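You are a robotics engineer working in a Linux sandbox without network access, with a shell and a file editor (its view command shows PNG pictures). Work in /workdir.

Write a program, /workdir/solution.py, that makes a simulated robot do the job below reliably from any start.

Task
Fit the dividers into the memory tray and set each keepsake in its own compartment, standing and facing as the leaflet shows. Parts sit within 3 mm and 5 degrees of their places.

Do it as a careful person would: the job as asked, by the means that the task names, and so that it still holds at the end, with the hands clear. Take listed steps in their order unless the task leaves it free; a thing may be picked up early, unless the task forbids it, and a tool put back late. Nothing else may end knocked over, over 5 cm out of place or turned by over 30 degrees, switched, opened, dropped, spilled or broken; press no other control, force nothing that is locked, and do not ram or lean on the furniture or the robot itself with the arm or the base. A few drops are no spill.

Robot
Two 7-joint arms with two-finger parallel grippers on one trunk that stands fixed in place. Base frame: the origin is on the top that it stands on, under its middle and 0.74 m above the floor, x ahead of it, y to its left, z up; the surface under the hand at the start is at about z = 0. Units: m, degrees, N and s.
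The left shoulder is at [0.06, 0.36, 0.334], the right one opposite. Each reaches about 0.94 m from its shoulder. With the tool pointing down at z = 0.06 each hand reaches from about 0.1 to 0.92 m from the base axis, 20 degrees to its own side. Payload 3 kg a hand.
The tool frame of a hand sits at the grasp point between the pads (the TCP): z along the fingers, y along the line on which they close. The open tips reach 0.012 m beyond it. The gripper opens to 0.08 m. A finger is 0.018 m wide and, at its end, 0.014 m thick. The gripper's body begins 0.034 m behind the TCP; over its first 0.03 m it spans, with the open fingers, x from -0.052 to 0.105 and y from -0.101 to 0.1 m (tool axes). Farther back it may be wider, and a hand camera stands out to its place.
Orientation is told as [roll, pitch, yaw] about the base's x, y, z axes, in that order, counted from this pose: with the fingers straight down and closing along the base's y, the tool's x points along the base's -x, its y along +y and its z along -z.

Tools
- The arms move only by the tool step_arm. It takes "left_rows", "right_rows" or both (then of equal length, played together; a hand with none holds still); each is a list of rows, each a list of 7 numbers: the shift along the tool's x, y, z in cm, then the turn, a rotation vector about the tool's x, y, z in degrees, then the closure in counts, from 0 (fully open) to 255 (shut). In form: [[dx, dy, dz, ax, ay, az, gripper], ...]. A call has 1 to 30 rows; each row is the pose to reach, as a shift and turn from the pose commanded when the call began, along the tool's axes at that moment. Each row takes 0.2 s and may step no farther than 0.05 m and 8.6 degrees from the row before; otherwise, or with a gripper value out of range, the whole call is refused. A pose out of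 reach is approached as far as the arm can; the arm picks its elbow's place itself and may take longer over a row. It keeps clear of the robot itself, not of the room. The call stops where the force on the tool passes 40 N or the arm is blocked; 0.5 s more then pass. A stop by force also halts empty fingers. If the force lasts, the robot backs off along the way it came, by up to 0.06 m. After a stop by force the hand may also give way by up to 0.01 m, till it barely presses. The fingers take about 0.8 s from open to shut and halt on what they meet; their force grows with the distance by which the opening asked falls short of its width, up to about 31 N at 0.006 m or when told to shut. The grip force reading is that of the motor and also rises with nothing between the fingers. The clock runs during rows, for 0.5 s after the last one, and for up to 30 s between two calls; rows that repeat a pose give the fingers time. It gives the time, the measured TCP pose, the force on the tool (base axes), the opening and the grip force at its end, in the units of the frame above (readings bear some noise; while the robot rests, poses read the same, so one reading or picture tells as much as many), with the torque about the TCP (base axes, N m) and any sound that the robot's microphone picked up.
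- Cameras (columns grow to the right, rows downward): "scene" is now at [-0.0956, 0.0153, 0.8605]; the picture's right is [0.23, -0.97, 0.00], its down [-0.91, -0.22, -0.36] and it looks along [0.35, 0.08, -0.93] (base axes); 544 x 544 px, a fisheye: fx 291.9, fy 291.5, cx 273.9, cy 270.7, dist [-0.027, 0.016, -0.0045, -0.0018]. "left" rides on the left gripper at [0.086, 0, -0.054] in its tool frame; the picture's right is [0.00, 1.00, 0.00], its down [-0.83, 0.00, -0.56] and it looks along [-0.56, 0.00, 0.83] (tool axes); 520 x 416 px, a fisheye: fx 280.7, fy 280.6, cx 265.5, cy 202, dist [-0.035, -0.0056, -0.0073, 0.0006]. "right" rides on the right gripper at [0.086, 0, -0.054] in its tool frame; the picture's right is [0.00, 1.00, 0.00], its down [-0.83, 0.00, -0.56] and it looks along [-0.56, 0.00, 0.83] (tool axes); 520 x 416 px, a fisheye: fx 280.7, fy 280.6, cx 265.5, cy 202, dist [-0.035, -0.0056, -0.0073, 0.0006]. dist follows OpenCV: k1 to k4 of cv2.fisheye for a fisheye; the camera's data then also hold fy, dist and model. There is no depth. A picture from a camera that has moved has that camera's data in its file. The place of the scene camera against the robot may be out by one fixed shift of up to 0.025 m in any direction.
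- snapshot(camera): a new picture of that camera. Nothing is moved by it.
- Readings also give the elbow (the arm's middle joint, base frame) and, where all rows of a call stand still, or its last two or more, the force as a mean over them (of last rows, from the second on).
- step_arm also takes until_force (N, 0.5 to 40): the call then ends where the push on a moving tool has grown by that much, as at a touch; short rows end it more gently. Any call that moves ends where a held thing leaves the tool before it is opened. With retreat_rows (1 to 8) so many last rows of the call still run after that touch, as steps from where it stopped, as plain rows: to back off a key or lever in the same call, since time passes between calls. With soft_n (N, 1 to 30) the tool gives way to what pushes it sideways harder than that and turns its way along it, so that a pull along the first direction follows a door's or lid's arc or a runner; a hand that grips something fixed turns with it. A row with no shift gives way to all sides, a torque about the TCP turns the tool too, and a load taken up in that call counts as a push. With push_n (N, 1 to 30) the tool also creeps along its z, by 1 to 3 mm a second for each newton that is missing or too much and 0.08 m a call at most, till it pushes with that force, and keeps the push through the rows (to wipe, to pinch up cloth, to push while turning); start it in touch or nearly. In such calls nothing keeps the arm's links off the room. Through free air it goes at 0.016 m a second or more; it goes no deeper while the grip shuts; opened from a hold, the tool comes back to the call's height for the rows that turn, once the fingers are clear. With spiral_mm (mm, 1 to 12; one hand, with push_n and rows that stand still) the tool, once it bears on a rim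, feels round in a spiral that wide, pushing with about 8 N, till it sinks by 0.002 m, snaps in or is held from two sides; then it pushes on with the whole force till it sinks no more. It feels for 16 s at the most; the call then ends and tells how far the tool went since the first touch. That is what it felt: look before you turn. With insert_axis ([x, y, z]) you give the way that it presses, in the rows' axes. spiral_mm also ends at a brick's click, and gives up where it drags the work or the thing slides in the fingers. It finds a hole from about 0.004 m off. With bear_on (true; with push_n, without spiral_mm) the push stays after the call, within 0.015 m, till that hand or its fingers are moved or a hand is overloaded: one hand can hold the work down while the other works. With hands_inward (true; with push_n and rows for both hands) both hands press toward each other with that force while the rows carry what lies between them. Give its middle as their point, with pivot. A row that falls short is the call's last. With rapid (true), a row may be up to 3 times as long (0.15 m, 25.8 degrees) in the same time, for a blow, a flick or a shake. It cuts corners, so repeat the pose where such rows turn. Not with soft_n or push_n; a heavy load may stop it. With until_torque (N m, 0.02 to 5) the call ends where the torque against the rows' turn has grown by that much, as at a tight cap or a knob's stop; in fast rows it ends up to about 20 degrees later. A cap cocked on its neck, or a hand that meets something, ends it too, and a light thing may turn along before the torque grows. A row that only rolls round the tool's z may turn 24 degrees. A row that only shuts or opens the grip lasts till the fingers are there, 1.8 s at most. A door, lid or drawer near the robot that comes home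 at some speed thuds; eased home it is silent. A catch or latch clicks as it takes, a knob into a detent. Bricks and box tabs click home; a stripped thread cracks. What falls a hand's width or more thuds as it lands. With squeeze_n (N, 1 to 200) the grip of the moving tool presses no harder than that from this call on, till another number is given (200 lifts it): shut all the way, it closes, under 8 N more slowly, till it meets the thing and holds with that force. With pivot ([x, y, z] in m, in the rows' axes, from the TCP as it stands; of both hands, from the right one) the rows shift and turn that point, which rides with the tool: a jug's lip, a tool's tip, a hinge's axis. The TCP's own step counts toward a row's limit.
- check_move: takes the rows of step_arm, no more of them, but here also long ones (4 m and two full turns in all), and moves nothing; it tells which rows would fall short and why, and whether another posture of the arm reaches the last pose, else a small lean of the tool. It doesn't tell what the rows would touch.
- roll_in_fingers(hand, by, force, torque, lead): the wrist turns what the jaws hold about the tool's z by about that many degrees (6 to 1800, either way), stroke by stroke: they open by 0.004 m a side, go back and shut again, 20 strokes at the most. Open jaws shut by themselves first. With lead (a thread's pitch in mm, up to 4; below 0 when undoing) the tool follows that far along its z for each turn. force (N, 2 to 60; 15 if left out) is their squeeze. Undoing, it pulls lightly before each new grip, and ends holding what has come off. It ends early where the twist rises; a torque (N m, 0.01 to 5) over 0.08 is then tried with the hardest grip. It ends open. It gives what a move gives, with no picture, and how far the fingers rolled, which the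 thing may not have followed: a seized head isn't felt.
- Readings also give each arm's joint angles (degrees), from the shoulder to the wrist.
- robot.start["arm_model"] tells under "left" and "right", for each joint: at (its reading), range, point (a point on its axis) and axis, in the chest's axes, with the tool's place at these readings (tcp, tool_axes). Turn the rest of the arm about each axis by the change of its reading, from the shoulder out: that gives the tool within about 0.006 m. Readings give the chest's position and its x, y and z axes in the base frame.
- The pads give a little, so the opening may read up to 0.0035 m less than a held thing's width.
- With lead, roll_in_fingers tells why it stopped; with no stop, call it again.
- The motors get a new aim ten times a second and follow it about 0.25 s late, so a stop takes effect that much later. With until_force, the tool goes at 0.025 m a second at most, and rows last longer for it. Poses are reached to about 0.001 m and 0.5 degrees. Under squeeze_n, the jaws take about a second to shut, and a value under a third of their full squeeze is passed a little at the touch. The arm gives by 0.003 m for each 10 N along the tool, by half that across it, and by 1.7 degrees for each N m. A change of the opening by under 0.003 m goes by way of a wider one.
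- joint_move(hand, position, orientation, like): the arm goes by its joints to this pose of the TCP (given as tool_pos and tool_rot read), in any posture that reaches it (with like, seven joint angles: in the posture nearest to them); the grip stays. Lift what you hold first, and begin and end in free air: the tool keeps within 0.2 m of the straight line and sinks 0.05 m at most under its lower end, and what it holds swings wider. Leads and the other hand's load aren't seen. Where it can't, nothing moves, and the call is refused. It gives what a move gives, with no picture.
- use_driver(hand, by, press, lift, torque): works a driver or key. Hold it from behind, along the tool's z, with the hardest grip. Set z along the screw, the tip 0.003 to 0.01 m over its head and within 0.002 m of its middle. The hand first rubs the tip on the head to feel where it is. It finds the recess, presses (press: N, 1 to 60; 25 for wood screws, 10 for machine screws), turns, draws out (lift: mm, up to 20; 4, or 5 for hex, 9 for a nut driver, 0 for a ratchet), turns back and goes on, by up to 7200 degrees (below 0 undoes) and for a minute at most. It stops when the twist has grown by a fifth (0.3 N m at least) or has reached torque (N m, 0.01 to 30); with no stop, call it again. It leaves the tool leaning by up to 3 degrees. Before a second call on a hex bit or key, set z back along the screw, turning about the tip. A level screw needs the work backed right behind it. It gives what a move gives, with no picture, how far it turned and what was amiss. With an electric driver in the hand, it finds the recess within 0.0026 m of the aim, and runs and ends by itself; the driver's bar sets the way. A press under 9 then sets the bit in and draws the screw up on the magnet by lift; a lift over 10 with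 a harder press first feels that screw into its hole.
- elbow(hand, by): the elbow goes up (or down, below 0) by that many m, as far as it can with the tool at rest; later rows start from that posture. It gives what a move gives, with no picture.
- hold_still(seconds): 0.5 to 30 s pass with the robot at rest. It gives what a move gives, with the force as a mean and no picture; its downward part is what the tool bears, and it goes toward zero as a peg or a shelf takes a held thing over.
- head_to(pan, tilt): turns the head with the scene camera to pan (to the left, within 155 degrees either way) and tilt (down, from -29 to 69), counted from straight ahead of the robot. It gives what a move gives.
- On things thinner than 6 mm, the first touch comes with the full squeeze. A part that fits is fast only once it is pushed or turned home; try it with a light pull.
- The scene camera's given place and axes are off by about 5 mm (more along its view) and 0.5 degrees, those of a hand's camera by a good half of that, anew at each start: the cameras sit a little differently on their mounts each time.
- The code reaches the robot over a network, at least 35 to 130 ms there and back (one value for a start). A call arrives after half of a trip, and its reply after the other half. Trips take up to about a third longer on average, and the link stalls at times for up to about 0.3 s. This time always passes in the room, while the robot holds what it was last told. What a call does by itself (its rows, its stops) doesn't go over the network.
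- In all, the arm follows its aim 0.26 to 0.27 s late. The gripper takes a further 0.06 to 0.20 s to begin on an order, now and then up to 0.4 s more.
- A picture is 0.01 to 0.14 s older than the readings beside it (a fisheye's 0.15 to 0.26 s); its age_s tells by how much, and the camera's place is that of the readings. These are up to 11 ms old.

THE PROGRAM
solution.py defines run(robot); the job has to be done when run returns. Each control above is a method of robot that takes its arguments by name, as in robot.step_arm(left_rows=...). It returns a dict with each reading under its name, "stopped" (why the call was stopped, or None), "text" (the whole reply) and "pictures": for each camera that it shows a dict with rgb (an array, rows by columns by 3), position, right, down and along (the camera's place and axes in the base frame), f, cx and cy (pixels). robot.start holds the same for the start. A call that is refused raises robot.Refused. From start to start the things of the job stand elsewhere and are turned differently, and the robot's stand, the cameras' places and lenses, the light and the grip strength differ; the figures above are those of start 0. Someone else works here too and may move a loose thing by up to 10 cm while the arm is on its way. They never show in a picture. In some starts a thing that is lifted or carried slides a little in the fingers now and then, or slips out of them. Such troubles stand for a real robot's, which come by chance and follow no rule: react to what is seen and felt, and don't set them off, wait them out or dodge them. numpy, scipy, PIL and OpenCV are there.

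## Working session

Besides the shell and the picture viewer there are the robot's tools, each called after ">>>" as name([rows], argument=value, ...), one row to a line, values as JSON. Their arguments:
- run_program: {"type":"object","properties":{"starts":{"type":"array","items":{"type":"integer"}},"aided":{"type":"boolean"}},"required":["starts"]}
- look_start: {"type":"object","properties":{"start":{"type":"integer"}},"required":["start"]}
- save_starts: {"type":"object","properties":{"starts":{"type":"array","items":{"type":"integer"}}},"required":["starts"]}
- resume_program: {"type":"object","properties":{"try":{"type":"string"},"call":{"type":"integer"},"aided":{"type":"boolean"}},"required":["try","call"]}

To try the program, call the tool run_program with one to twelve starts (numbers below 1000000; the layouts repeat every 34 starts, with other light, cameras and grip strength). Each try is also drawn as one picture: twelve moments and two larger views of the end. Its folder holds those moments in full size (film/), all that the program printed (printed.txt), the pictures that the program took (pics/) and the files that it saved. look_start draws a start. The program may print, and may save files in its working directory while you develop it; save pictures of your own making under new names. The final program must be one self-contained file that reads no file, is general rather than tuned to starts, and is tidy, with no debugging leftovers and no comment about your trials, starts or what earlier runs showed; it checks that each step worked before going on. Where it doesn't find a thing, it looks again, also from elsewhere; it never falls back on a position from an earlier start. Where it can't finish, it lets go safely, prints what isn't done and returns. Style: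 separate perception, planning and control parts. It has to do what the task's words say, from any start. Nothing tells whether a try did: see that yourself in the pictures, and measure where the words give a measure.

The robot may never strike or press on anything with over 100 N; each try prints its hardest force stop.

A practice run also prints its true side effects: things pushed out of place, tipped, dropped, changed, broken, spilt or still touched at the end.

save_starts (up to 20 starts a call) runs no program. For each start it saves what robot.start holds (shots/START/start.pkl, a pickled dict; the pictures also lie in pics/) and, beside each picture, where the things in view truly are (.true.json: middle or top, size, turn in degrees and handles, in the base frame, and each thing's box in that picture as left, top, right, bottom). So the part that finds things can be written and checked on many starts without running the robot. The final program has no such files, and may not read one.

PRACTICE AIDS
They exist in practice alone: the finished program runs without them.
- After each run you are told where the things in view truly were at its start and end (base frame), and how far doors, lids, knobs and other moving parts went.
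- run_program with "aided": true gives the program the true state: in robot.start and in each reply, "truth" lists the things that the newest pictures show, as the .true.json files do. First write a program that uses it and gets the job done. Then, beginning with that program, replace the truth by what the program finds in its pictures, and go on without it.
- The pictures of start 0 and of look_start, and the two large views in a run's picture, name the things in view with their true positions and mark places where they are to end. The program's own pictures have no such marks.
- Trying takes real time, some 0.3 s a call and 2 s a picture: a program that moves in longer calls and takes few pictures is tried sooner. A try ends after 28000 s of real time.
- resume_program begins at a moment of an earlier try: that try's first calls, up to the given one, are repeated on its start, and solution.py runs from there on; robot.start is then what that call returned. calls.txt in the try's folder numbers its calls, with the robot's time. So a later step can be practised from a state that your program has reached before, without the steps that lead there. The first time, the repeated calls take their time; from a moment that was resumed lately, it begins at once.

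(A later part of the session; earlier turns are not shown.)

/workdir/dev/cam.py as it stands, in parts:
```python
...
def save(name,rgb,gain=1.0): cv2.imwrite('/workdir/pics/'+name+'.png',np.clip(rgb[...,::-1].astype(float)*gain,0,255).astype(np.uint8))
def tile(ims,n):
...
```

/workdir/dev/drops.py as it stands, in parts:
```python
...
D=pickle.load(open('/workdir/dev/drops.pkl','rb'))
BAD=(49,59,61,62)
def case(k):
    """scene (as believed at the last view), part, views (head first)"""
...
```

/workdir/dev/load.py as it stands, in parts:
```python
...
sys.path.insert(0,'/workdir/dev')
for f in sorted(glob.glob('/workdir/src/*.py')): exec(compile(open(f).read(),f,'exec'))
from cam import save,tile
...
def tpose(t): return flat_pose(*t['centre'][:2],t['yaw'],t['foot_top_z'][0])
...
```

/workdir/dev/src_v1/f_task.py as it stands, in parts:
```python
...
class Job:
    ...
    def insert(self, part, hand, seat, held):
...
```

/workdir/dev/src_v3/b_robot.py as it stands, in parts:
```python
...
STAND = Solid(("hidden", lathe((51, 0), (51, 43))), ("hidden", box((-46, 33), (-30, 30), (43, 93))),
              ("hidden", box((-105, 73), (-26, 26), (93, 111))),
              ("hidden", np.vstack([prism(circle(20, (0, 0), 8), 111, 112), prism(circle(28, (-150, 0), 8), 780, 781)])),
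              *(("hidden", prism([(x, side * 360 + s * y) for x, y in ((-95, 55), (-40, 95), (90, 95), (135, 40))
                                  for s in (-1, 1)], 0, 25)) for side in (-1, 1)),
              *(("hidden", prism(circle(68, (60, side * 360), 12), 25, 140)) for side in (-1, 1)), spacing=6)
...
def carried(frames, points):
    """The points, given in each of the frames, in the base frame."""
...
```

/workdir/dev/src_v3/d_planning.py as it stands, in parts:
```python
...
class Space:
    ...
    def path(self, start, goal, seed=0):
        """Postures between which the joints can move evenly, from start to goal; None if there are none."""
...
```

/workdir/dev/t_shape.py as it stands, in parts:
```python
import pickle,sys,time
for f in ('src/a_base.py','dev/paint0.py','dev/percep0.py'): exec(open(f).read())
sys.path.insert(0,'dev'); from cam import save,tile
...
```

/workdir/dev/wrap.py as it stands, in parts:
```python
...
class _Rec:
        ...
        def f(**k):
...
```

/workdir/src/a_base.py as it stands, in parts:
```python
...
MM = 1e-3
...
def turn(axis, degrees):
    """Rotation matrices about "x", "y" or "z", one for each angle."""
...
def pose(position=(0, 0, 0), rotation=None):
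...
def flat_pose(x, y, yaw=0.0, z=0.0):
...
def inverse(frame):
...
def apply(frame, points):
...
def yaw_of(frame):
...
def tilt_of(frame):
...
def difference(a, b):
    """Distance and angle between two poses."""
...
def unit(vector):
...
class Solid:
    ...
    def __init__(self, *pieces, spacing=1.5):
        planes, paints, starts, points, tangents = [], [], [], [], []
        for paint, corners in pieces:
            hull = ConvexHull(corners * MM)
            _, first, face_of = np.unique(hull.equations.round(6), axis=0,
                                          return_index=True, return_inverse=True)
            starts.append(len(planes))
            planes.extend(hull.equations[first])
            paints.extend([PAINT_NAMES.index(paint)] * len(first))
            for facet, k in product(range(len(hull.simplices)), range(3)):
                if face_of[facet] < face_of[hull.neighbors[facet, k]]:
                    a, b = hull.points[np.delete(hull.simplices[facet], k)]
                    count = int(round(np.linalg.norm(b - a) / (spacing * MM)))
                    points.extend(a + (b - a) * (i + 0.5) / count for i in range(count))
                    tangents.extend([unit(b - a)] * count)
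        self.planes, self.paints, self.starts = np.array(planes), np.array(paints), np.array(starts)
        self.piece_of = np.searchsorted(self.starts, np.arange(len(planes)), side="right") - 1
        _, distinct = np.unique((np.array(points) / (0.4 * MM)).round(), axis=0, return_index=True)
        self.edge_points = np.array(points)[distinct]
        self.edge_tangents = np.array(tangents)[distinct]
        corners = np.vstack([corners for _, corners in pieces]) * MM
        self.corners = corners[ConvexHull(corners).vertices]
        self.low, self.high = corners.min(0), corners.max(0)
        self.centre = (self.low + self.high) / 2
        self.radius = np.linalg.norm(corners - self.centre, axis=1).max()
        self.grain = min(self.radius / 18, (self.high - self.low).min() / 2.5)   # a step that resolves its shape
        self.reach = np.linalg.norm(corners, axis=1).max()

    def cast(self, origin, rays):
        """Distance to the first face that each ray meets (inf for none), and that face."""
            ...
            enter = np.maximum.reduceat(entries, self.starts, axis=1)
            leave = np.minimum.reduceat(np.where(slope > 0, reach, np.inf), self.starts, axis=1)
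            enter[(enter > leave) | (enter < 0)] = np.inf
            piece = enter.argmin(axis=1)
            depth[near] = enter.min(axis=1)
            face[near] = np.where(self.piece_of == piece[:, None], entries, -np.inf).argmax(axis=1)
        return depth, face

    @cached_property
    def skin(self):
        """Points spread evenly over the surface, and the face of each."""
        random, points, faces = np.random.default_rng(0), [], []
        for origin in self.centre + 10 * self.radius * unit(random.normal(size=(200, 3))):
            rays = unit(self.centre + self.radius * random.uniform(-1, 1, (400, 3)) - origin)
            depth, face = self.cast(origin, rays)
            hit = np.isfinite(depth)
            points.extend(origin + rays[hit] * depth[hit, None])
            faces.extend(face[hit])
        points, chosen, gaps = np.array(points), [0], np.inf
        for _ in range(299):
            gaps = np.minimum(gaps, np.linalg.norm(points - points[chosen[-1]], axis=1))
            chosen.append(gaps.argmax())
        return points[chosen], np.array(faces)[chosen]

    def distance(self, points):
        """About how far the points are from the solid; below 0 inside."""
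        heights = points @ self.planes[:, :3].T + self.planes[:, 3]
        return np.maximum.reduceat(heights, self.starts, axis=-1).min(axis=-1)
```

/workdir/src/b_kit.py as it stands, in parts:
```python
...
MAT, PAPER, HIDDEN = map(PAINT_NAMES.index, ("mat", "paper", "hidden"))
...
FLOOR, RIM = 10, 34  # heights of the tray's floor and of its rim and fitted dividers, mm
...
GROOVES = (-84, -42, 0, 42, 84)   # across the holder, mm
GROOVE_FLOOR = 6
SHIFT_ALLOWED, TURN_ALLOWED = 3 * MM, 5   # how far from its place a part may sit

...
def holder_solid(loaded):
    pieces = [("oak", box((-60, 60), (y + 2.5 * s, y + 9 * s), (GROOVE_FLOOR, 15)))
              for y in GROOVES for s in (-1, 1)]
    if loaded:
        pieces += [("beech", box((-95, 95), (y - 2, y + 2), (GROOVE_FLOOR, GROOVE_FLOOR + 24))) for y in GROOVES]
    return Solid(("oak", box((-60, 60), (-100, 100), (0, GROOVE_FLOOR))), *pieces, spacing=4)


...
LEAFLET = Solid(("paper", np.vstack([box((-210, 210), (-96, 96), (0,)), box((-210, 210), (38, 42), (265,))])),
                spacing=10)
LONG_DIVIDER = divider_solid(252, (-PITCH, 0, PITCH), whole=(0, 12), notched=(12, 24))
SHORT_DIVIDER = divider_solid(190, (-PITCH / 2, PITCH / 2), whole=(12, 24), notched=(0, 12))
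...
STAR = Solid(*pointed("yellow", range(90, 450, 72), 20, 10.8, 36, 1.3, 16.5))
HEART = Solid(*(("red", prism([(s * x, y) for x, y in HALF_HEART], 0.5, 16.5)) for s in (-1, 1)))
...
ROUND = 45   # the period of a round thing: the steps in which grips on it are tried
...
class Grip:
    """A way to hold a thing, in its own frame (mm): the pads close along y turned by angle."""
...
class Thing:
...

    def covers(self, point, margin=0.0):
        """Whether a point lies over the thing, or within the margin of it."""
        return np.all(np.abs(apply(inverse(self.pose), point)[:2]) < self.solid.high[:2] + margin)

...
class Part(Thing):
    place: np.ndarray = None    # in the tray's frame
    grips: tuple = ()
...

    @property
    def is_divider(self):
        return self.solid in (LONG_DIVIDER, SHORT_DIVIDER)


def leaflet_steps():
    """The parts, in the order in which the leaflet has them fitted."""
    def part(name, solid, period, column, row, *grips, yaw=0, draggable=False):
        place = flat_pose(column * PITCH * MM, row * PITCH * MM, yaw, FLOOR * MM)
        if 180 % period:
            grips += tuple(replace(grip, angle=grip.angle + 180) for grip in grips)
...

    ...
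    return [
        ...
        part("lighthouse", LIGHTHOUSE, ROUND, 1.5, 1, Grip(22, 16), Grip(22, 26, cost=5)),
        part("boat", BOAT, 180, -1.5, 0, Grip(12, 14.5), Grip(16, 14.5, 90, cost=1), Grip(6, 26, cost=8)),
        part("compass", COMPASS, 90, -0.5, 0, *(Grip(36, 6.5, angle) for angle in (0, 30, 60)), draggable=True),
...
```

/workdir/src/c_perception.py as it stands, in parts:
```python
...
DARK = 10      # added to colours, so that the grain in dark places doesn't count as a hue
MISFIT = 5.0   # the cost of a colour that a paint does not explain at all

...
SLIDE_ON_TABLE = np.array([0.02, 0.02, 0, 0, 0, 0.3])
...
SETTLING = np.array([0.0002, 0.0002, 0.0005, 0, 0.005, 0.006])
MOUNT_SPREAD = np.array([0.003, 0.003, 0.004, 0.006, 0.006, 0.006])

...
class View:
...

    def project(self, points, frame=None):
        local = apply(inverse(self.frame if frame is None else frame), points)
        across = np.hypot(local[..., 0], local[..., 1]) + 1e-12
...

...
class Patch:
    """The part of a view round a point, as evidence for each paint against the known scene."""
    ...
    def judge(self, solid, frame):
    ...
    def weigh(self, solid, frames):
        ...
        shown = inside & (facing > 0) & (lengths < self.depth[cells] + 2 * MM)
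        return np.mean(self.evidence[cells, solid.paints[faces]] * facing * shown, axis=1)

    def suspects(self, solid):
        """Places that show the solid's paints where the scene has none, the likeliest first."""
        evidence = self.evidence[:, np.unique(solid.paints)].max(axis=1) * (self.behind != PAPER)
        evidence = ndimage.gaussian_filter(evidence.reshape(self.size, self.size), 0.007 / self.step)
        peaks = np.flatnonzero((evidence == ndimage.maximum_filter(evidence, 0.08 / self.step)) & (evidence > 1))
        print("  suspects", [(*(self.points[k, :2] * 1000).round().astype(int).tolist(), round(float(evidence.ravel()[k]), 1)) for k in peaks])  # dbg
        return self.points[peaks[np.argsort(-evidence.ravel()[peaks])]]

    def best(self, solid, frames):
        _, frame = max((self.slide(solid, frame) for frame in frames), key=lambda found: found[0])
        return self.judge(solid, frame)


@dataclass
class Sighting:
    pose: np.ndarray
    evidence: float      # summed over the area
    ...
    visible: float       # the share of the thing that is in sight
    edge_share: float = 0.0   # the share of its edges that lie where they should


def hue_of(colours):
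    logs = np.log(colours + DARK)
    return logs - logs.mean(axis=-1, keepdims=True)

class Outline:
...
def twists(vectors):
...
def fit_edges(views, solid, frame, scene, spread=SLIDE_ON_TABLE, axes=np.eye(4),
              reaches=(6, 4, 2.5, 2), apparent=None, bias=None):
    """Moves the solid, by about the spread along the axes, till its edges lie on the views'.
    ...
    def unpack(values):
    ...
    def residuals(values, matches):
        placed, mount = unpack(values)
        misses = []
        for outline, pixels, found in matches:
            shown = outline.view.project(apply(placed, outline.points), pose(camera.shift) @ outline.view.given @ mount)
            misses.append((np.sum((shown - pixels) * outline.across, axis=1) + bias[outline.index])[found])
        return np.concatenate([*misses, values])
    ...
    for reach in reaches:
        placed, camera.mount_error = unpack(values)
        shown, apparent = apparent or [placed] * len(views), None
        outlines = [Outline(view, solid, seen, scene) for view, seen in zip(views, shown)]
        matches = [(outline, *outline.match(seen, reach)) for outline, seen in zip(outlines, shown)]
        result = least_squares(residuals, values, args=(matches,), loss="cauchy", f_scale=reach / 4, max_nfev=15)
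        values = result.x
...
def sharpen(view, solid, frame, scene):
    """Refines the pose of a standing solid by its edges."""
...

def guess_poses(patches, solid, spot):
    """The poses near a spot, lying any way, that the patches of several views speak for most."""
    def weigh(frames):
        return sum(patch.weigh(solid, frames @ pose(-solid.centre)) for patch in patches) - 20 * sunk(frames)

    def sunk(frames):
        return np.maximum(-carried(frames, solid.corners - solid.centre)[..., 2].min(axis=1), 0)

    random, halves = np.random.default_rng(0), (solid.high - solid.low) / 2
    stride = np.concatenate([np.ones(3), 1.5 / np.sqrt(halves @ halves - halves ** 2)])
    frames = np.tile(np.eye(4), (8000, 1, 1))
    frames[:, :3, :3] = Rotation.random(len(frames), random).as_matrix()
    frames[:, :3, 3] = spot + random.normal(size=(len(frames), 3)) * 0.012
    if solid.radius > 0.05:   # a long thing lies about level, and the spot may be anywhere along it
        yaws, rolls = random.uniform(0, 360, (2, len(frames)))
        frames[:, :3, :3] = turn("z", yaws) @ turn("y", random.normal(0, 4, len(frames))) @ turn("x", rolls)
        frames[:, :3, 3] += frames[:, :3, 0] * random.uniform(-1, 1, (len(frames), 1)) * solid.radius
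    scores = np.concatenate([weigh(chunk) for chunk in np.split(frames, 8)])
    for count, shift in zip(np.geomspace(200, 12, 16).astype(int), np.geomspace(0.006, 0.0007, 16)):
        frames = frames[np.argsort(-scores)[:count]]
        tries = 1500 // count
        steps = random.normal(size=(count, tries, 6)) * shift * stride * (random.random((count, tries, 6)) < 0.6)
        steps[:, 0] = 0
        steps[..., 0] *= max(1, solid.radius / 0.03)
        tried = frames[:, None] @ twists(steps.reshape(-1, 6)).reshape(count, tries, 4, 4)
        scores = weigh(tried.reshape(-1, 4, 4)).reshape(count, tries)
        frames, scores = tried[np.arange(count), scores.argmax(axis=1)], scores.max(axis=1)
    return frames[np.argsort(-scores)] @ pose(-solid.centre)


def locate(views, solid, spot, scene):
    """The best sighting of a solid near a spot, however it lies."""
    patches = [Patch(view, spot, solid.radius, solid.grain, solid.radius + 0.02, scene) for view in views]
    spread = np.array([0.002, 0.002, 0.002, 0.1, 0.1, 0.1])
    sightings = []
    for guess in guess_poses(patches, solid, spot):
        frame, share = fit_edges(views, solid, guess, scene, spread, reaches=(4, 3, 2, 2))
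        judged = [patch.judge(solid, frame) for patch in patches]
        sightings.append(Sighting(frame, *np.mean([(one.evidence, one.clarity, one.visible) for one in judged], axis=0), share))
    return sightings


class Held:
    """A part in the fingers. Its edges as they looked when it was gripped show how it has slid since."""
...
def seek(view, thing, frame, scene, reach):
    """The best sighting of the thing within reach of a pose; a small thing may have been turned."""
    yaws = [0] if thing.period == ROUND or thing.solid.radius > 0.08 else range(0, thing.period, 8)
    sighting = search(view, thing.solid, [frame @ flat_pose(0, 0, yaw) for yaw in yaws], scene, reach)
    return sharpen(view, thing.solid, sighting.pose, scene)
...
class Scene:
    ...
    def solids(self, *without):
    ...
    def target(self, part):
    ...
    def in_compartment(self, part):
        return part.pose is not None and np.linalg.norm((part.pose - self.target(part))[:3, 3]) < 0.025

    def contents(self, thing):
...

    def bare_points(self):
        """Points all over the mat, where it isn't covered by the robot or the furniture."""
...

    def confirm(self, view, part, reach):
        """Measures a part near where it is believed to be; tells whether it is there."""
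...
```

View /workdir/pics/m.png

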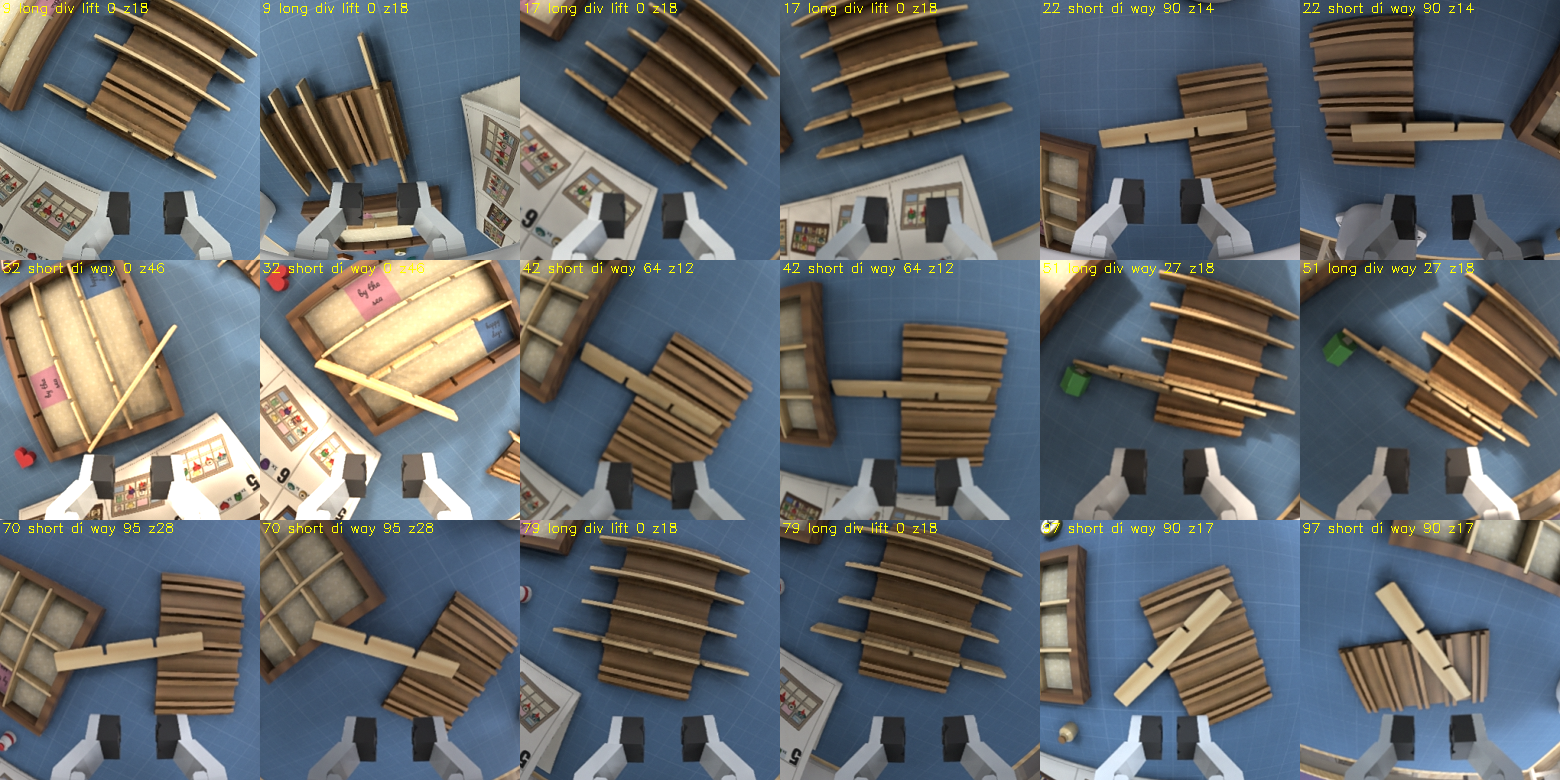

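```bash
cd /workdir && rm -rf dev/src_v4 && cp -r src dev/src_v4 && python - <<'E'
import re
def sub(path, old, new, count=1):
    s=open(path).read(); assert s.count(old)>=1, (path, old[:60]); assert count!=1 or s.count(old)==1, (path,'many',old[:60]); open(path,'w').write(s.replace(old,new))
def between(path, start, end, new):
    s=open(path).read(); i=s.index(start); j=s.index(end,i); open(path,'w').write(s[:i]+new+s[j:])
A,K,P='src/a_base.py','src/b_kit.py','src/c_perception.py'
between(A,'    @cached_property\n    def skin','    def distance(self','''    @cached_property
    def surface(self):
        """Points strewn thickly over the surface, and the face of each."""
        random, points, faces = np.random.default_rng(0), [], []
        while len(points) < 4000:
            origin = self.centre + 10 * self.radius * unit(random.normal(size=3))
            rays = unit(random.uniform(self.low, self.high, (40, 3)) - origin)
            depth, face = self.cast(origin, rays)
            hit = np.isfinite(depth)
            points.extend(origin + rays[hit] * depth[hit, None])
            faces.extend(face[hit])
        return np.array(points), np.array(faces)

    @cached_property
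    def skin(self):
        """A few of the surface's points, spread evenly, and the face of each."""
        (points, faces), chosen, gaps = self.surface, [0], np.inf
        for _ in range(299):
            gaps = np.minimum(gaps, np.linalg.norm(points - points[chosen[-1]], axis=1))
            chosen.append(gaps.argmax())
        return points[chosen], faces[chosen]

''')
sub(A,'''        self.reach = np.linalg.norm(corners, axis=1).max()
''','''        self.reach = np.linalg.norm(corners, axis=1).max()
        self.is_long = self.radius > 0.08
''')
sub(K,'GROOVE_FLOOR = 6\n','GROOVE_FLOOR, RIB_TOP = 6, 15\n')
sub(K,'(GROOVE_FLOOR, 15)))','(GROOVE_FLOOR, RIB_TOP)))')
sub(K,'''    def covers(self, point''','''    @property
    def centre(self):
        return apply(self.pose, self.solid.centre)

    @property
    def stands(self):
        return tilt_of(self.pose) < (15 if self.solid.is_long else 6)

    def covers(self, point''')
sub(K,'''        return self.solid in (LONG_DIVIDER, SHORT_DIVIDER)
''','''        return self.solid in (LONG_DIVIDER, SHORT_DIVIDER)

    def face_up(self, frame):
        """The pose, or the one turned over if that is more upright and the part is the same on both faces."""
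        if self.solid in (STAR, HEART) and tilt_of(frame) > 90:
            return frame @ pose((0, 0, 2 * self.solid.centre[2]), turn("y", 180))
        return frame
''')
sub(K,'''Grip(12, 14.5), Grip(16, 14.5, 90, cost=1), Grip(6, 26, cost=8)),''','''Grip(12, 15.5), Grip(16, 15.5, 90, cost=1), Grip(21.4, 7, cost=1),
             Grip(12, 18.2, cost=3), Grip(6, 26, cost=8)),''')
between(P,'    def suspects(self, solid)','    def best(self','''    def suspects(self, solid):
        """Flat poses at which the solid's paints show where the scene has none, the likeliest first."""
        evidence = self.evidence[:, np.unique(solid.paints)].max(axis=1) * (self.behind != PAPER)
        spread, yaws = ((solid.radius / 2, 0.003), range(0, 180, 3)) if solid.is_long else ((0.007, 0.007), [0])
        ticks = self.step * np.arange(-(half := int(2 * spread[0] / self.step)), half + 1)
        offsets = np.stack(np.meshgrid(ticks, ticks, indexing="ij"), axis=-1)
        kernels = [np.exp(-np.sum((offsets @ turn("z", yaw)[:2, :2] / spread) ** 2, axis=-1) / 2) for yaw in yaws]
        means = np.array([cv2.filter2D(evidence.reshape(self.size, self.size), -1, kernel / kernel.sum())
                          for kernel in kernels])
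        best, turns = means.max(axis=0), means.argmax(axis=0).ravel()
        peaks = np.flatnonzero((best == ndimage.maximum_filter(best, 0.06 / self.step)) & (best > 0.7))
        peaks = peaks[np.argsort(-best.ravel()[peaks])]
        print("  suspects", [(*(self.points[k, :2] * 1000).round().astype(int).tolist(), round(float(best.ravel()[k]), 1)) for k in peaks])  # dbg
        return [pose(self.points[peak], turn("z", yaws[turns[peak]])) for peak in peaks]

''')
sub(P,'''    edge_share: float = 0.0   # the share of its edges that lie where they should
''','''    edge_share: float = 0.0   # the share of its edges that lie where they should

    @property
    def merit(self):
        return self.evidence * self.edge_share
''')
between(P,'def guess_poses(','class Held:','''def guess_poses(patches, solid, spot):
    """The poses, lying any way, that the patches of several views speak for most near a spot in the first."""
    def weigh(frames):
        sunk = np.maximum(-carried(frames, solid.corners - solid.centre)[..., 2].min(axis=1), 0)
        return sum(patch.weigh(solid, frames @ pose(-solid.centre)) for patch in patches) - 20 * sunk

    random, count, halves = np.random.default_rng(0), 8000, (solid.high - solid.low) / 2
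    frames, sight = np.tile(spot, (count, 1, 1)), spot[:3, 3] - patches[0].view.origin
    frames[:, :3, 3] += random.uniform(-0.018, 0.03, (count, 1)) * sight / sight[2] + random.normal(0, 0.006, (count, 3))
    if solid.is_long:
        yaws, pitches = random.normal(0, 4, (2, count))
        frames[:, :3, :3] = spot[:3, :3] @ turn("z", yaws) @ turn("y", pitches) @ turn("x", random.uniform(0, 360, count))
        frames[:, :3, 3] += frames[:, :3, 0] * random.normal(0, 0.025, (count, 1))
    else:
        frames[:, :3, :3] = Rotation.random(count, random).as_matrix()
    scores = np.concatenate([weigh(chunk) for chunk in np.split(frames, 8)])
    stride = np.array([4 if solid.is_long else 1, 1, 1, *1.5 / np.sqrt(halves @ halves - halves ** 2)])
    for count, shift in zip(np.geomspace(200, 12, 16).astype(int), np.geomspace(0.006, 0.0007, 16)):
        shape = count, 1500 // count
        steps = random.normal(0, shift, (*shape, 6)) * stride * (random.random((*shape, 6)) < 0.6)
        steps[:, 0] = 0
        tried = frames[np.argsort(-scores)[:count], None] @ twists(steps.reshape(-1, 6)).reshape(*shape, 4, 4)
        scores = weigh(tried.reshape(-1, 4, 4)).reshape(shape)
        frames, scores = tried[np.arange(count), scores.argmax(axis=1)], scores.max(axis=1)
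    return frames @ pose(-solid.centre)


def locate(views, part, spot, scene):
    """The part's pose, however it lies, if the views show it near a spot in the first of them; else None."""
    def sighting(guess, spread):
        frame, share = fit_edges(views, solid, guess, scene, spread, reaches=(4, 3, 2, 2))
        judged = [patch.judge(solid, frame) for patch in patches]
        return Sighting(frame, *np.mean([(one.evidence, one.clarity, one.visible) for one in judged], axis=0), share)

    solid = part.solid
    patches = [Patch(view, spot[:3, 3], solid.radius, solid.grain, solid.radius + 0.02, scene) for view in views]
    best = max((sighting(part.face_up(guess), TUMBLING) for guess in guess_poses(patches, solid, spot)),
               key=lambda found: found.merit)
    if tilt_of(best.pose) < 25:
        x, y, z = apply(best.pose, solid.centre) - turn("z", yaw_of(best.pose)) @ solid.centre
        level = min(LEVELS, key=lambda height: abs(height - z))
        standing = sighting(sharpen(views[-1], solid, flat_pose(x, y, yaw_of(best.pose), level), scene).pose,
                            SLIDE_ON_TABLE)
        best = standing if standing.merit > 0.85 * best.merit else best
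    print("  locate", part.name, (apply(best.pose, solid.centre) * 1000).round(1), round(yaw_of(best.pose)), "tilt", round(tilt_of(best.pose)), f"c{best.clarity:.1f} v{best.visible:.2f} e{best.edge_share:.2f}", len(views))  # dbg
    return best.pose if best.clarity > 0.8 and best.edge_share > 0.5 else None


''')
sub(P,'''MOUNT_SPREAD = ''','''TUMBLING = np.array([0.002, 0.002, 0.002, 0.1, 0.1, 0.1])
MOUNT_SPREAD = ''')
sub(P,'''MISFIT = 5.0 ''','''LEVELS = np.array([0, GROOVE_FLOOR, FLOOR, RIB_TOP, RIM]) * MM   # the heights on which a thing may stand
MISFIT = 5.0 ''')
sub(P,'''a small thing may have been turned."""
    yaws = [0] if thing.period == ROUND or thing.solid.radius > 0.08 else range(0, thing.period, 8)
''','''a standing keepsake may have been turned."""
    yaws = [0] if thing.period == ROUND or thing.solid.is_long or tilt_of(frame) > 1 else range(0, thing.period, 8)
''')
sub(P,'''        return part.pose is not None and np.linalg.norm((part.pose - self.target(part))[:3, 3]) < 0.025
''','''        return part.pose is not None and part.stands and difference(part.pose, self.target(part))[0] < 0.025
''')
between(P,'    def bare_points(self)','    def confirm(self','''    def open_points(self):
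        """Points all over the mat, where it isn't covered by the robot or the leaflet."""
        points = self.table.points(0.03)
        gaps = [solid.distance(apply(inverse(frame), points + (0, 0, 0.005)))
                for solid, frame in ((LEAFLET, self.leaflet.pose), (STAND, np.eye(4)))]
        return points[np.min(gaps, axis=0) > 0.01]

    def suspects(self, view, part):
        """The spots in a view at which a lost part may lie."""
        under = np.array([*view.origin[:2], 0.02])
        return Patch(view, under, 0, 0.0025, 0.36, self.solids(part)).suspects(part.solid)

''')
E
cat > dev/t_loc.py <<'E'
from drops import *
import builtins
ks=[int(a) for a in sys.argv[2:]] or [k for k in range(len(D)) if k not in BAD][int(sys.argv[1])::2]
out={}
for k in ks:
    sc,p,vs=case(k); t=D[k]['truth']; c=np.array(t['centre']); others=sc.solids(p); t0=time.time()
    lines=[]; print=lambda *a: lines.append(' '.join(map(str,a)))
    import load; load.print=print
    sus=sc.suspects(vs[1],p)
    hit=[i for i,s in enumerate(sus) if np.linalg.norm((s[:3,3]-c)[:2])<0.03+p.solid.radius/2]
    spot=sus[hit[0]] if hit else flat_pose(*c[:2],t['yaw'],0.02)
    t1=time.time(); f=locate(vs[1:5],p,spot,others); out[k]=f
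    e=(apply(f,p.solid.centre)-c)*1000 if f is not None else np.zeros(1)
    builtins.print(k,p.name[:9],'sus',hit[:1],len(sus),'tilt',t['tilt'],lines[-1].split('tilt')[1],e.round(1),f't{t1-t0:.1f}+{time.time()-t1:.1f}',lines[0][10:70] if p.is_divider or hit[:1]!=[0] else '',flush=True)
pickle.dump(out,open(f'/tmp/loc{sys.argv[1]}.pkl','wb'))
E
export OMP_NUM_THREADS=1 OPENBLAS_NUM_THREADS=1; cd dev; (python t_loc.py 8 0 9 17 22 32 42 5 13 80 43 > /tmp/l0.txt 2>&1 & python t_loc.py 9 51 70 79 88 97 56 83 101 90 39 > /tmp/l1.txt 2>&1; wait) ; sort -n /tmp/l0.txt /tmp/l1.txt
```

```text
0 short div sus [0] 2 tilt 0  178 c0.0 v0.00 e0.20 4 [0.] t2.4+28.3  [(341, 272, 1.4), (299, 172, 0.9)]
5 compass sus [5] 8 tilt 0  0 c1.1 v1.00 e0.80 4 [ 0.3 -0.5  0.9] t1.4+21.7  [(339, 312, 4.1), (461, 117, 3.9), (409, -66, 1.4), (126, 1
9 long divi sus [0] 1 tilt 0  0 c2.6 v0.89 e0.95 4 [-0.4  0.2  0. ] t1.9+32.7  [(432, 500, 1.5)]
13 compass sus [5] 11 tilt 0  0 c1.3 v1.00 e0.84 4 [ 0.  -0.1  0.9] t1.7+19.5  [(432, 408, 3.8), (382, 118, 3.6), (307, 93, 2.4), (312, 41
17 long divi sus [0] 2 tilt 0  0 c3.0 v0.92 e0.88 4 [ 0.5 -0.3  0. ] t1.7+34.7  [(479, 481, 1.4), (534, 203, 1.1)]
22 short div sus [0] 1 tilt 90  90 c2.9 v0.98 e0.82 4 [-0.2 -0.   1.5] t2.5+24.2  [(308, 283, 3.6)]
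32 short div sus [] 3 tilt 0  179 c1.3 v0.99 e0.88 4 [-0.6  0.1  0.2] t2.5+27.4  [(667, 365, 2.1), (552, 257, 1.4), (234, 222, 0.8)]
39 sand bott sus [1] 11 tilt 0  0 c4.1 v1.00 e0.41 4 [0.] t1.3+18.9  [(440, 338, 4.8), (380, 88, 4.1), (530, 193, 4.1), (157, -1
42 short div sus [0] 1 tilt 64  75 c2.8 v0.73 e0.58 4 [ -2.5 -76.   -2.4] t1.7+21.1  [(379, 415, 3.1)]
43 beach pho sus [1] 9 tilt 0  0 c3.1 v1.00 e0.38 4 [0.] t1.3+15.6  [(393, 417, 4.3), (528, 265, 4.3), (476, 165, 1.3), (436, 3
51 long divi sus [0] 1 tilt 27  154 c2.4 v0.95 e0.84 4 [ 0.1 -0.   0.1] t2.4+30.1  [(333, 477, 2.3)]
56 compass sus [4] 8 tilt 0  1 c1.0 v1.00 e0.84 4 [-0.1  0.4  1.6] t1.7+18.4  [(436, 211, 4.1), (343, 421, 1.9), (218, 434, 1.5), (258, 4
70 short div sus [0] 2 tilt 95  92 c3.0 v0.96 e0.94 4 [0.1 0.2 0.6] t2.3+25.1  [(273, 89, 3.7), (248, -46, 0.7)]
79 long divi sus [0] 1 tilt 0  0 c2.8 v0.93 e0.89 4 [-0.8  0.6  0. ] t1.7+32.4  [(466, 508, 1.1)]
80 beach pho sus [0] 1 tilt 0  0 c3.3 v1.00 e0.46 4 [0.] t1.5+17.7 
83 compass sus [1] 4 tilt 93  148 c1.4 v1.00 e0.31 4 [0.] t1.6+18.7  [(461, 228, 4.3), (391, 103, 2.3), (359, -4, 2.0), (259, 68
88 short div sus [0] 3 tilt 0  88 c0.4 v1.00 e0.31 4 [0.] t2.4+30.0  [(387, 231, 1.0), (327, 213, 1.0), (267, 238, 0.7)]
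90 star sus [0] 1 tilt 0  10 c4.0 v1.00 e0.30 4 [0.] t2.0+18.0 
97 short div sus [0] 2 tilt 90  87 c2.8 v1.00 e0.53 4 [-0.9  0.3 -1.6] t2.3+26.3  [(385, 344, 2.8), (307, 4, 0.9)]
101 compass sus [4] 9 tilt 180  168 c1.6 v0.92 e0.15 4 [0.] t1.5+22.2  [(391, -120, 4.2), (416, 303, 3.8), (344, -47, 2.3), (311, 
```

```bash
cd /workdir/dev && export OMP_NUM_THREADS=1 OPENBLAS_NUM_THREADS=1; cat > /tmp/t.py <<'E'
import sys; sys.path.insert(0,'/workdir/dev')
from drops import *
ims=[]
for k in (39,43,80,90,0,88,32):
    sc,p,vs=case(k); t=D[k]['truth']; f=tpose(t); o=sc.solids(p)
    if p.name=='star': f=f@pose((0,-0.0019,0))
    row=[]
    for v,d in zip(vs[1:5],D[k]['views'][1:]):
        g,sh=fit_edges([v],p.solid,f,o,reaches=(4,3,2,2))
        pa=Patch(v,apply(f,p.solid.centre),p.solid.radius,p.solid.grain,0,o); j=pa.judge(p.solid,f)
        row.append(f"{d['name'][0]} {((g-f)[:2,3]*1000).round(1)} e{sh:.2f} c{j.clarity:.1f}")
        if k in (0,88,32):
            ev=pa.evidence[:,p.solid.paints[0]].reshape(pa.size,pa.size); ims.append(cv2.resize(np.dstack([np.clip(128+ev*40,0,255).astype(np.uint8)]*3),(330,330)))
    print(k,p.name,*row,sep=' | ')
save('m',tile(ims,4))
E
python /tmp/t.py
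```

```text
39 | sand bottle | l [-0.2  0.9] e0.83 c4.5 | l [0.2 0.5] e0.74 c4.2 | r [0.2 0.3] e0.88 c4.1 | r [0.1 0.4] e0.81 c3.8
43 | beach photo | r [-0.6  0.7] e0.81 c3.1 | r [-0.1  0.7] e0.73 c3.1 | l [-0.   0.6] e0.81 c3.1 | l [-0.4  0.7] e0.77 c3.0
80 | beach photo | r [-0.2  0.9] e0.73 c3.2 | r [-0.   0.3] e0.66 c2.8 | l [0.3 0.3] e0.91 c3.5 | l [-0.1  0.7] e0.84 c3.6
90 | star | l [-0.3  0.1] e0.75 c4.6 | r [0.2 0.2] e0.84 c3.1 | r [-0.5  0.4] e0.89 c4.6 | r [-0.7 -0.1] e0.86 c4.5
0 | short divider | l [-0.2  0.3] e0.84 c2.2 | r [-0.1 -0.6] e0.98 c2.3 | r [-0.3  0.5] e0.81 c1.8 | r [-0.1 -0.1] e0.97 c1.9
88 | short divider | l [-0.   0.6] e0.87 c1.3 | r [-0.4  0.2] e0.98 c1.0 | r [-1.  -0.8] e0.95 c1.1 | r [-0.3  0.4] e0.73 c0.8
32 | short divider | l [-1.5  1.3] e0.93 c1.3 | l [-0.4  0. ] e0.94 c1.7 | l [-0.8  0.6] e0.99 c1.2 | l [-0.4  0.3] e0.88 c1.2
```

View /workdir/pics/m.png

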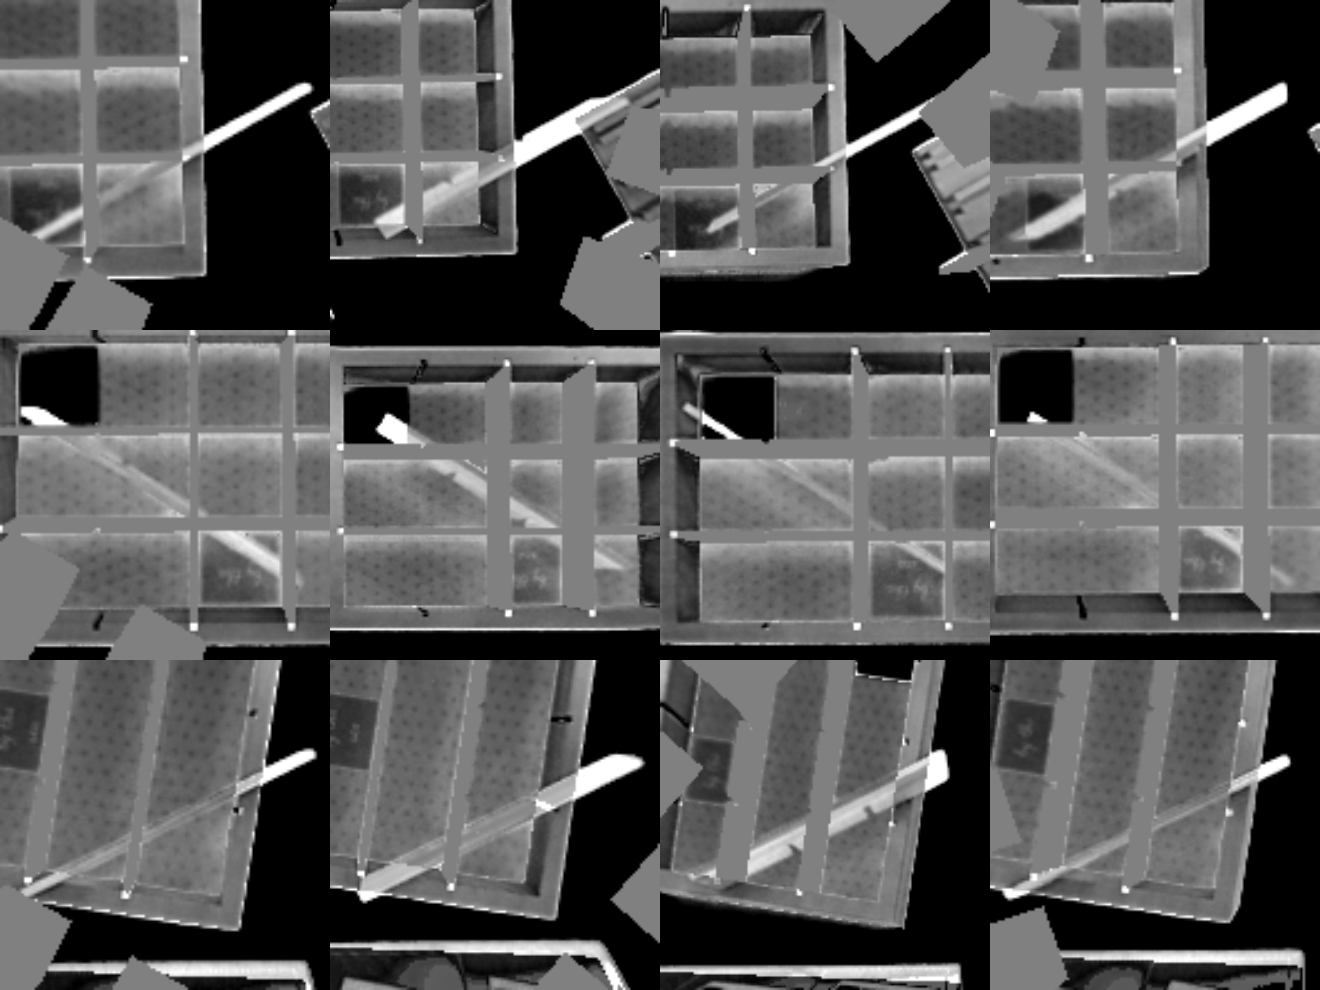

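```bash
cd /workdir && cat > dev/ed.py <<'E'
def sub(path, old, new, count=1):
    s=open(path).read(); assert s.count(old)>=1, (path, old[:60]); assert count!=1 or s.count(old)==1, (path,'many',old[:60]); open(path,'w').write(s.replace(old,new))
def between(path, start, end, new):
    s=open(path).read(); i=s.index(start); j=s.index(end,i) if end else len(s); open(path,'w').write(s[:i]+new+s[j:])
A,K,R,P,L,C,T=['/workdir/src/'+n+'.py' for n in ('a_base','b_kit','b_robot','c_perception','d_planning','e_control','f_task')]
E
cd dev && python - <<'E'
from ed import *
sub(P,'''        placed, mount = unpack(values)
        misses = []
        for outline, pixels, found in matches:
            shown = outline.view.project(apply(placed, outline.points), pose(camera.shift) @ outline.view.given @ mount)
''','''        placed, camera.mount_error = unpack(values)
        misses = []
        for outline, pixels, found in matches:
            shown = outline.view.project(apply(placed, outline.points))
''')
sub(P,'''    def project(self, points, frame=None):
        local = apply(inverse(self.frame if frame is None else frame), points)''','''    def project(self, points):
        local = apply(inverse(self.frame), points)''')
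sub(P,'''random.normal(0, 0.006, (count, 3))
    if solid.is_long:
        yaws, pitches = random.normal(0, 4, (2, count))
        frames[:, :3, :3] = spot[:3, :3] @ turn("z", yaws) @ turn("y", pitches) @ turn("x", random.uniform(0, 360, count))
        frames[:, :3, 3] += frames[:, :3, 0] * random.normal(0, 0.025, (count, 1))
''','''random.normal(0, 0.005, (count, 3))
    if solid.is_long:
        (yaws, pitches), rolls = random.normal(0, 3.5, (2, count)), random.uniform(0, 360, count)
        frames[:, :3, :3] = spot[:3, :3] @ turn("z", yaws) @ turn("y", pitches) @ turn("x", rolls)
        frames[:, :3, 3] += frames[:, :3, 0] * random.uniform(-0.8, 0.8, (count, 1)) * solid.radius
''')
sub(P,'np.random.default_rng(0), 8000,','np.random.default_rng(0), 16000,')
sub(P,'np.split(frames, 8)','np.split(frames, 16)')
sub(P,'np.geomspace(200, 12, 16)','np.geomspace(300, 20, 16)')
sub(P,'''    return frames @ pose(-solid.centre)
''','''    distinct = []
    for frame in frames[np.argsort(-scores)]:
        if all(np.any(np.greater(difference(frame, known), (0.003, 8))) for known in distinct):
            distinct.append(frame)
    if solid.is_long:   # only its notches tell which edge is which
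        distinct = [frame @ pose(rotation=turn("x", roll)) for frame in distinct for roll in (0, 180)]
    return distinct[:8] @ pose(-solid.centre)
''')
sub(P,'''        return np.mean(self.evidence[cells, solid.paints[faces]] * facing * shown, axis=1)''','''        return np.mean(self.evidence[cells, solid.paints[faces]].clip(-3, 3) * facing * shown, axis=1)''')
E
export OMP_NUM_THREADS=1 OPENBLAS_NUM_THREADS=1; (python t_loc.py 8 0 9 17 22 32 42 45 48 80 43 > /tmp/l0.txt 2>&1 & python t_loc.py 9 51 70 79 88 97 65 83 101 90 68 > /tmp/l1.txt 2>&1; wait) ; sort -n /tmp/l0.txt /tmp/l1.txt | cut -c1-130
```

```text
0 short div sus [0] 2 tilt 0  0 c2.1 v0.96 e0.89 4 [-0.  -0.2  0. ] t1.8+19.6  [(341, 272, 1.4), (299, 172, 0.9)]
9 long divi sus [0] 1 tilt 0  0 c2.6 v0.89 e0.95 4 [-0.4  0.2  0. ] t2.0+21.7  [(432, 500, 1.5)]
17 long divi sus [0] 2 tilt 0  0 c3.0 v0.92 e0.88 4 [ 0.5 -0.3  0. ] t1.6+19.8  [(479, 481, 1.4), (534, 203, 1.1)]
22 short div sus [0] 1 tilt 90  90 c3.0 v0.98 e0.88 4 [-0.2  0.1  1.5] t2.1+14.5  [(308, 283, 3.6)]
32 short div sus [] 3 tilt 0  0 c1.3 v0.99 e0.90 4 [-0.7  0.4  0. ] t1.6+17.2  [(667, 365, 2.1), (552, 257, 1.4), (234, 222, 0.8)]
42 short div sus [0] 1 tilt 64  105 c2.7 v0.76 e0.60 4 [ -2.4 -73.3  -1.9] t1.6+18.3  [(379, 415, 3.1)]
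43 beach pho sus [1] 9 tilt 0  0 c3.1 v1.00 e0.78 4 [-0.3  0.7  0.6] t1.1+11.1  [(393, 417, 4.3), (528, 265, 4.3), (476, 165, 1.3)
45 lighthous sus [2] 3 tilt 93  94 c1.1 v1.00 e0.82 4 [-0.8  0.1  1.5] t1.3+16.2  [(382, 380, 2.5), (529, 268, 1.9), (404, 180, 1.
48 sand bott sus [2] 11 tilt 90  74 c0.8 v0.95 e0.55 4 [-7.1 -8.  -7. ] t1.9+15.3  [(383, 386, 4.6), (333, 273, 1.3), (396, 128, 1
51 long divi sus [0] 1 tilt 27  30 c2.2 v0.88 e0.63 4 [-1.  -0.6 -1.9] t1.8+26.3  [(333, 477, 2.3)]
65 lighthous sus [0] 2 tilt 139  141 c1.4 v1.00 e0.77 4 [ 0.2  0.8 -0.8] t1.3+15.5 
68 sand bott sus [7] 12 tilt 90  112 c0.8 v0.78 e0.59 4 [0.] t1.3+15.2  [(221, 110, 2.3), (168, 187, 2.2), (191, 70, 1.4), (606, 4
70 short div sus [0] 2 tilt 95  92 c3.0 v0.96 e0.94 4 [0.1 0.2 0.6] t2.0+17.7  [(273, 89, 3.7), (248, -46, 0.7)]
79 long divi sus [0] 1 tilt 0  0 c2.8 v0.93 e0.89 4 [-0.8  0.6  0. ] t1.4+19.3  [(466, 508, 1.1)]
80 beach pho sus [0] 1 tilt 0  0 c3.4 v1.00 e0.77 4 [0.  0.5 0.6] t1.2+11.6 
83 compass sus [1] 4 tilt 93  165 c1.6 v0.99 e0.52 4 [ 0.4 -2.7 -0.4] t1.2+14.3  [(461, 228, 4.3), (391, 103, 2.3), (359, -4, 2.0)
88 short div sus [0] 3 tilt 0  113 c0.5 v0.99 e0.51 4 [0.] t1.7+20.8  [(387, 231, 1.0), (327, 213, 1.0), (267, 238, 0.7)]
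90 star sus [0] 1 tilt 0  0 c4.2 v1.00 e0.82 4 [-3.8  1.2  0.9] t1.3+14.0 
97 short div sus [0] 2 tilt 90  88 c2.9 v1.00 e0.84 4 [-0.6  0.   1.3] t1.6+15.0  [(385, 344, 2.8), (307, 4, 0.9)]
101 compass sus [4] 9 tilt 180  166 c1.6 v0.92 e0.30 4 [0.] t1.4+16.0  [(391, -120, 4.2), (416, 303, 3.8), (344, -47, 2.3), (311, 
```

```bash
cd /workdir/dev && python - <<'E'
from ed import *
sub(P,'''def guess_poses(patches, solid, spot):''','''def guess_poses(patches, solid, spot, scene):''')
sub(P,'''        sunk = np.maximum(-carried(frames, solid.corners - solid.centre)[..., 2].min(axis=1), 0)
        return sum(patch.weigh(solid, frames @ pose(-solid.centre)) for patch in patches) - 20 * sunk

''','''        frames = frames @ pose(-solid.centre)
        points = carried(frames, solid.skin[0][:30])
        gaps = [points[..., 2], *(body.distance(apply(inverse(place), points)) for body, place in nearby)]
        sunk = np.clip(-np.min(gaps, axis=(0, 2)) - 1.5 * MM, 0, None)
        return sum(patch.weigh(solid, frames) for patch in patches) - 60 * sunk

    nearby = [(body, place) for body, place in scene
              if body.distance(apply(inverse(place), spot[:3, 3])) < 2 * solid.radius]
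''')
sub(P,'guess_poses(patches, solid, spot)),','guess_poses(patches, solid, spot, scene)),')
E
export OMP_NUM_THREADS=1 OPENBLAS_NUM_THREADS=1; (python t_loc.py 8 0 9 32 42 45 48 20 > /tmp/l0.txt 2>&1 & python t_loc.py 9 51 88 65 83 101 68 76 > /tmp/l1.txt 2>&1; wait) ; sort -n /tmp/l0.txt /tmp/l1.txt | cut -c1-130
```

```text
0 short div sus [0] 2 tilt 0  0 c2.1 v0.96 e0.89 4 [-0.  -0.2  0. ] t1.7+28.7  [(341, 272, 1.4), (299, 172, 0.9)]
9 long divi sus [0] 1 tilt 0  0 c2.6 v0.89 e0.95 4 [-0.4  0.2  0. ] t1.4+27.5  [(432, 500, 1.5)]
20 lighthous sus [0] 4 tilt 93  94 c1.0 v1.00 e0.81 4 [ 0.2 -0.2  0.8] t1.6+25.4 
32 short div sus [] 3 tilt 0  0 c1.3 v0.99 e0.90 4 [-0.7  0.4  0. ] t1.6+22.1  [(667, 365, 2.1), (552, 257, 1.4), (234, 222, 0.8)]
42 short div sus [0] 1 tilt 64  74 c2.3 v0.98 e0.84 4 [-1.2  0.5 -0.7] t1.8+27.7  [(379, 415, 3.1)]
45 lighthous sus [2] 3 tilt 93  94 c1.1 v1.00 e0.82 4 [-0.7  0.1  1.6] t2.1+22.9  [(382, 380, 2.5), (529, 268, 1.9), (404, 180, 1.
48 sand bott sus [2] 11 tilt 90  90 c0.8 v0.98 e0.78 4 [0.] t1.6+22.9  [(383, 386, 4.6), (333, 273, 1.3), (396, 128, 1.3), (393, 2
51 long divi sus [0] 1 tilt 27  40 c1.7 v0.88 e0.59 4 [-3.8 -1.4  1.5] t1.7+33.8  [(333, 477, 2.3)]
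65 lighthous sus [0] 2 tilt 139  140 c1.4 v1.00 e0.79 4 [ 0.4  0.6 -0.6] t1.3+19.4 
68 sand bott sus [7] 12 tilt 90  90 c0.5 v0.96 e0.81 4 [0.] t1.8+25.8  [(221, 110, 2.3), (168, 187, 2.2), (191, 70, 1.4), (606, 47
76 sand bott sus [2] 11 tilt 55  54 c1.8 v0.99 e0.80 4 [-0.1 -0.2  1.2] t1.5+25.2  [(265, 98, 4.6), (402, -242, 2.7), (412, -72, 2
83 compass sus [1] 4 tilt 93  168 c1.6 v0.99 e0.47 4 [0.] t1.3+20.2  [(461, 228, 4.3), (391, 103, 2.3), (359, -4, 2.0), (259, 68
88 short div sus [0] 3 tilt 0  117 c0.4 v1.00 e0.48 4 [0.] t2.0+29.6  [(387, 231, 1.0), (327, 213, 1.0), (267, 238, 0.7)]
101 compass sus [4] 9 tilt 180  173 c1.5 v0.99 e0.33 4 [0.] t1.7+24.5  [(391, -120, 4.2), (416, 303, 3.8), (344, -47, 2.3), (311, 
```

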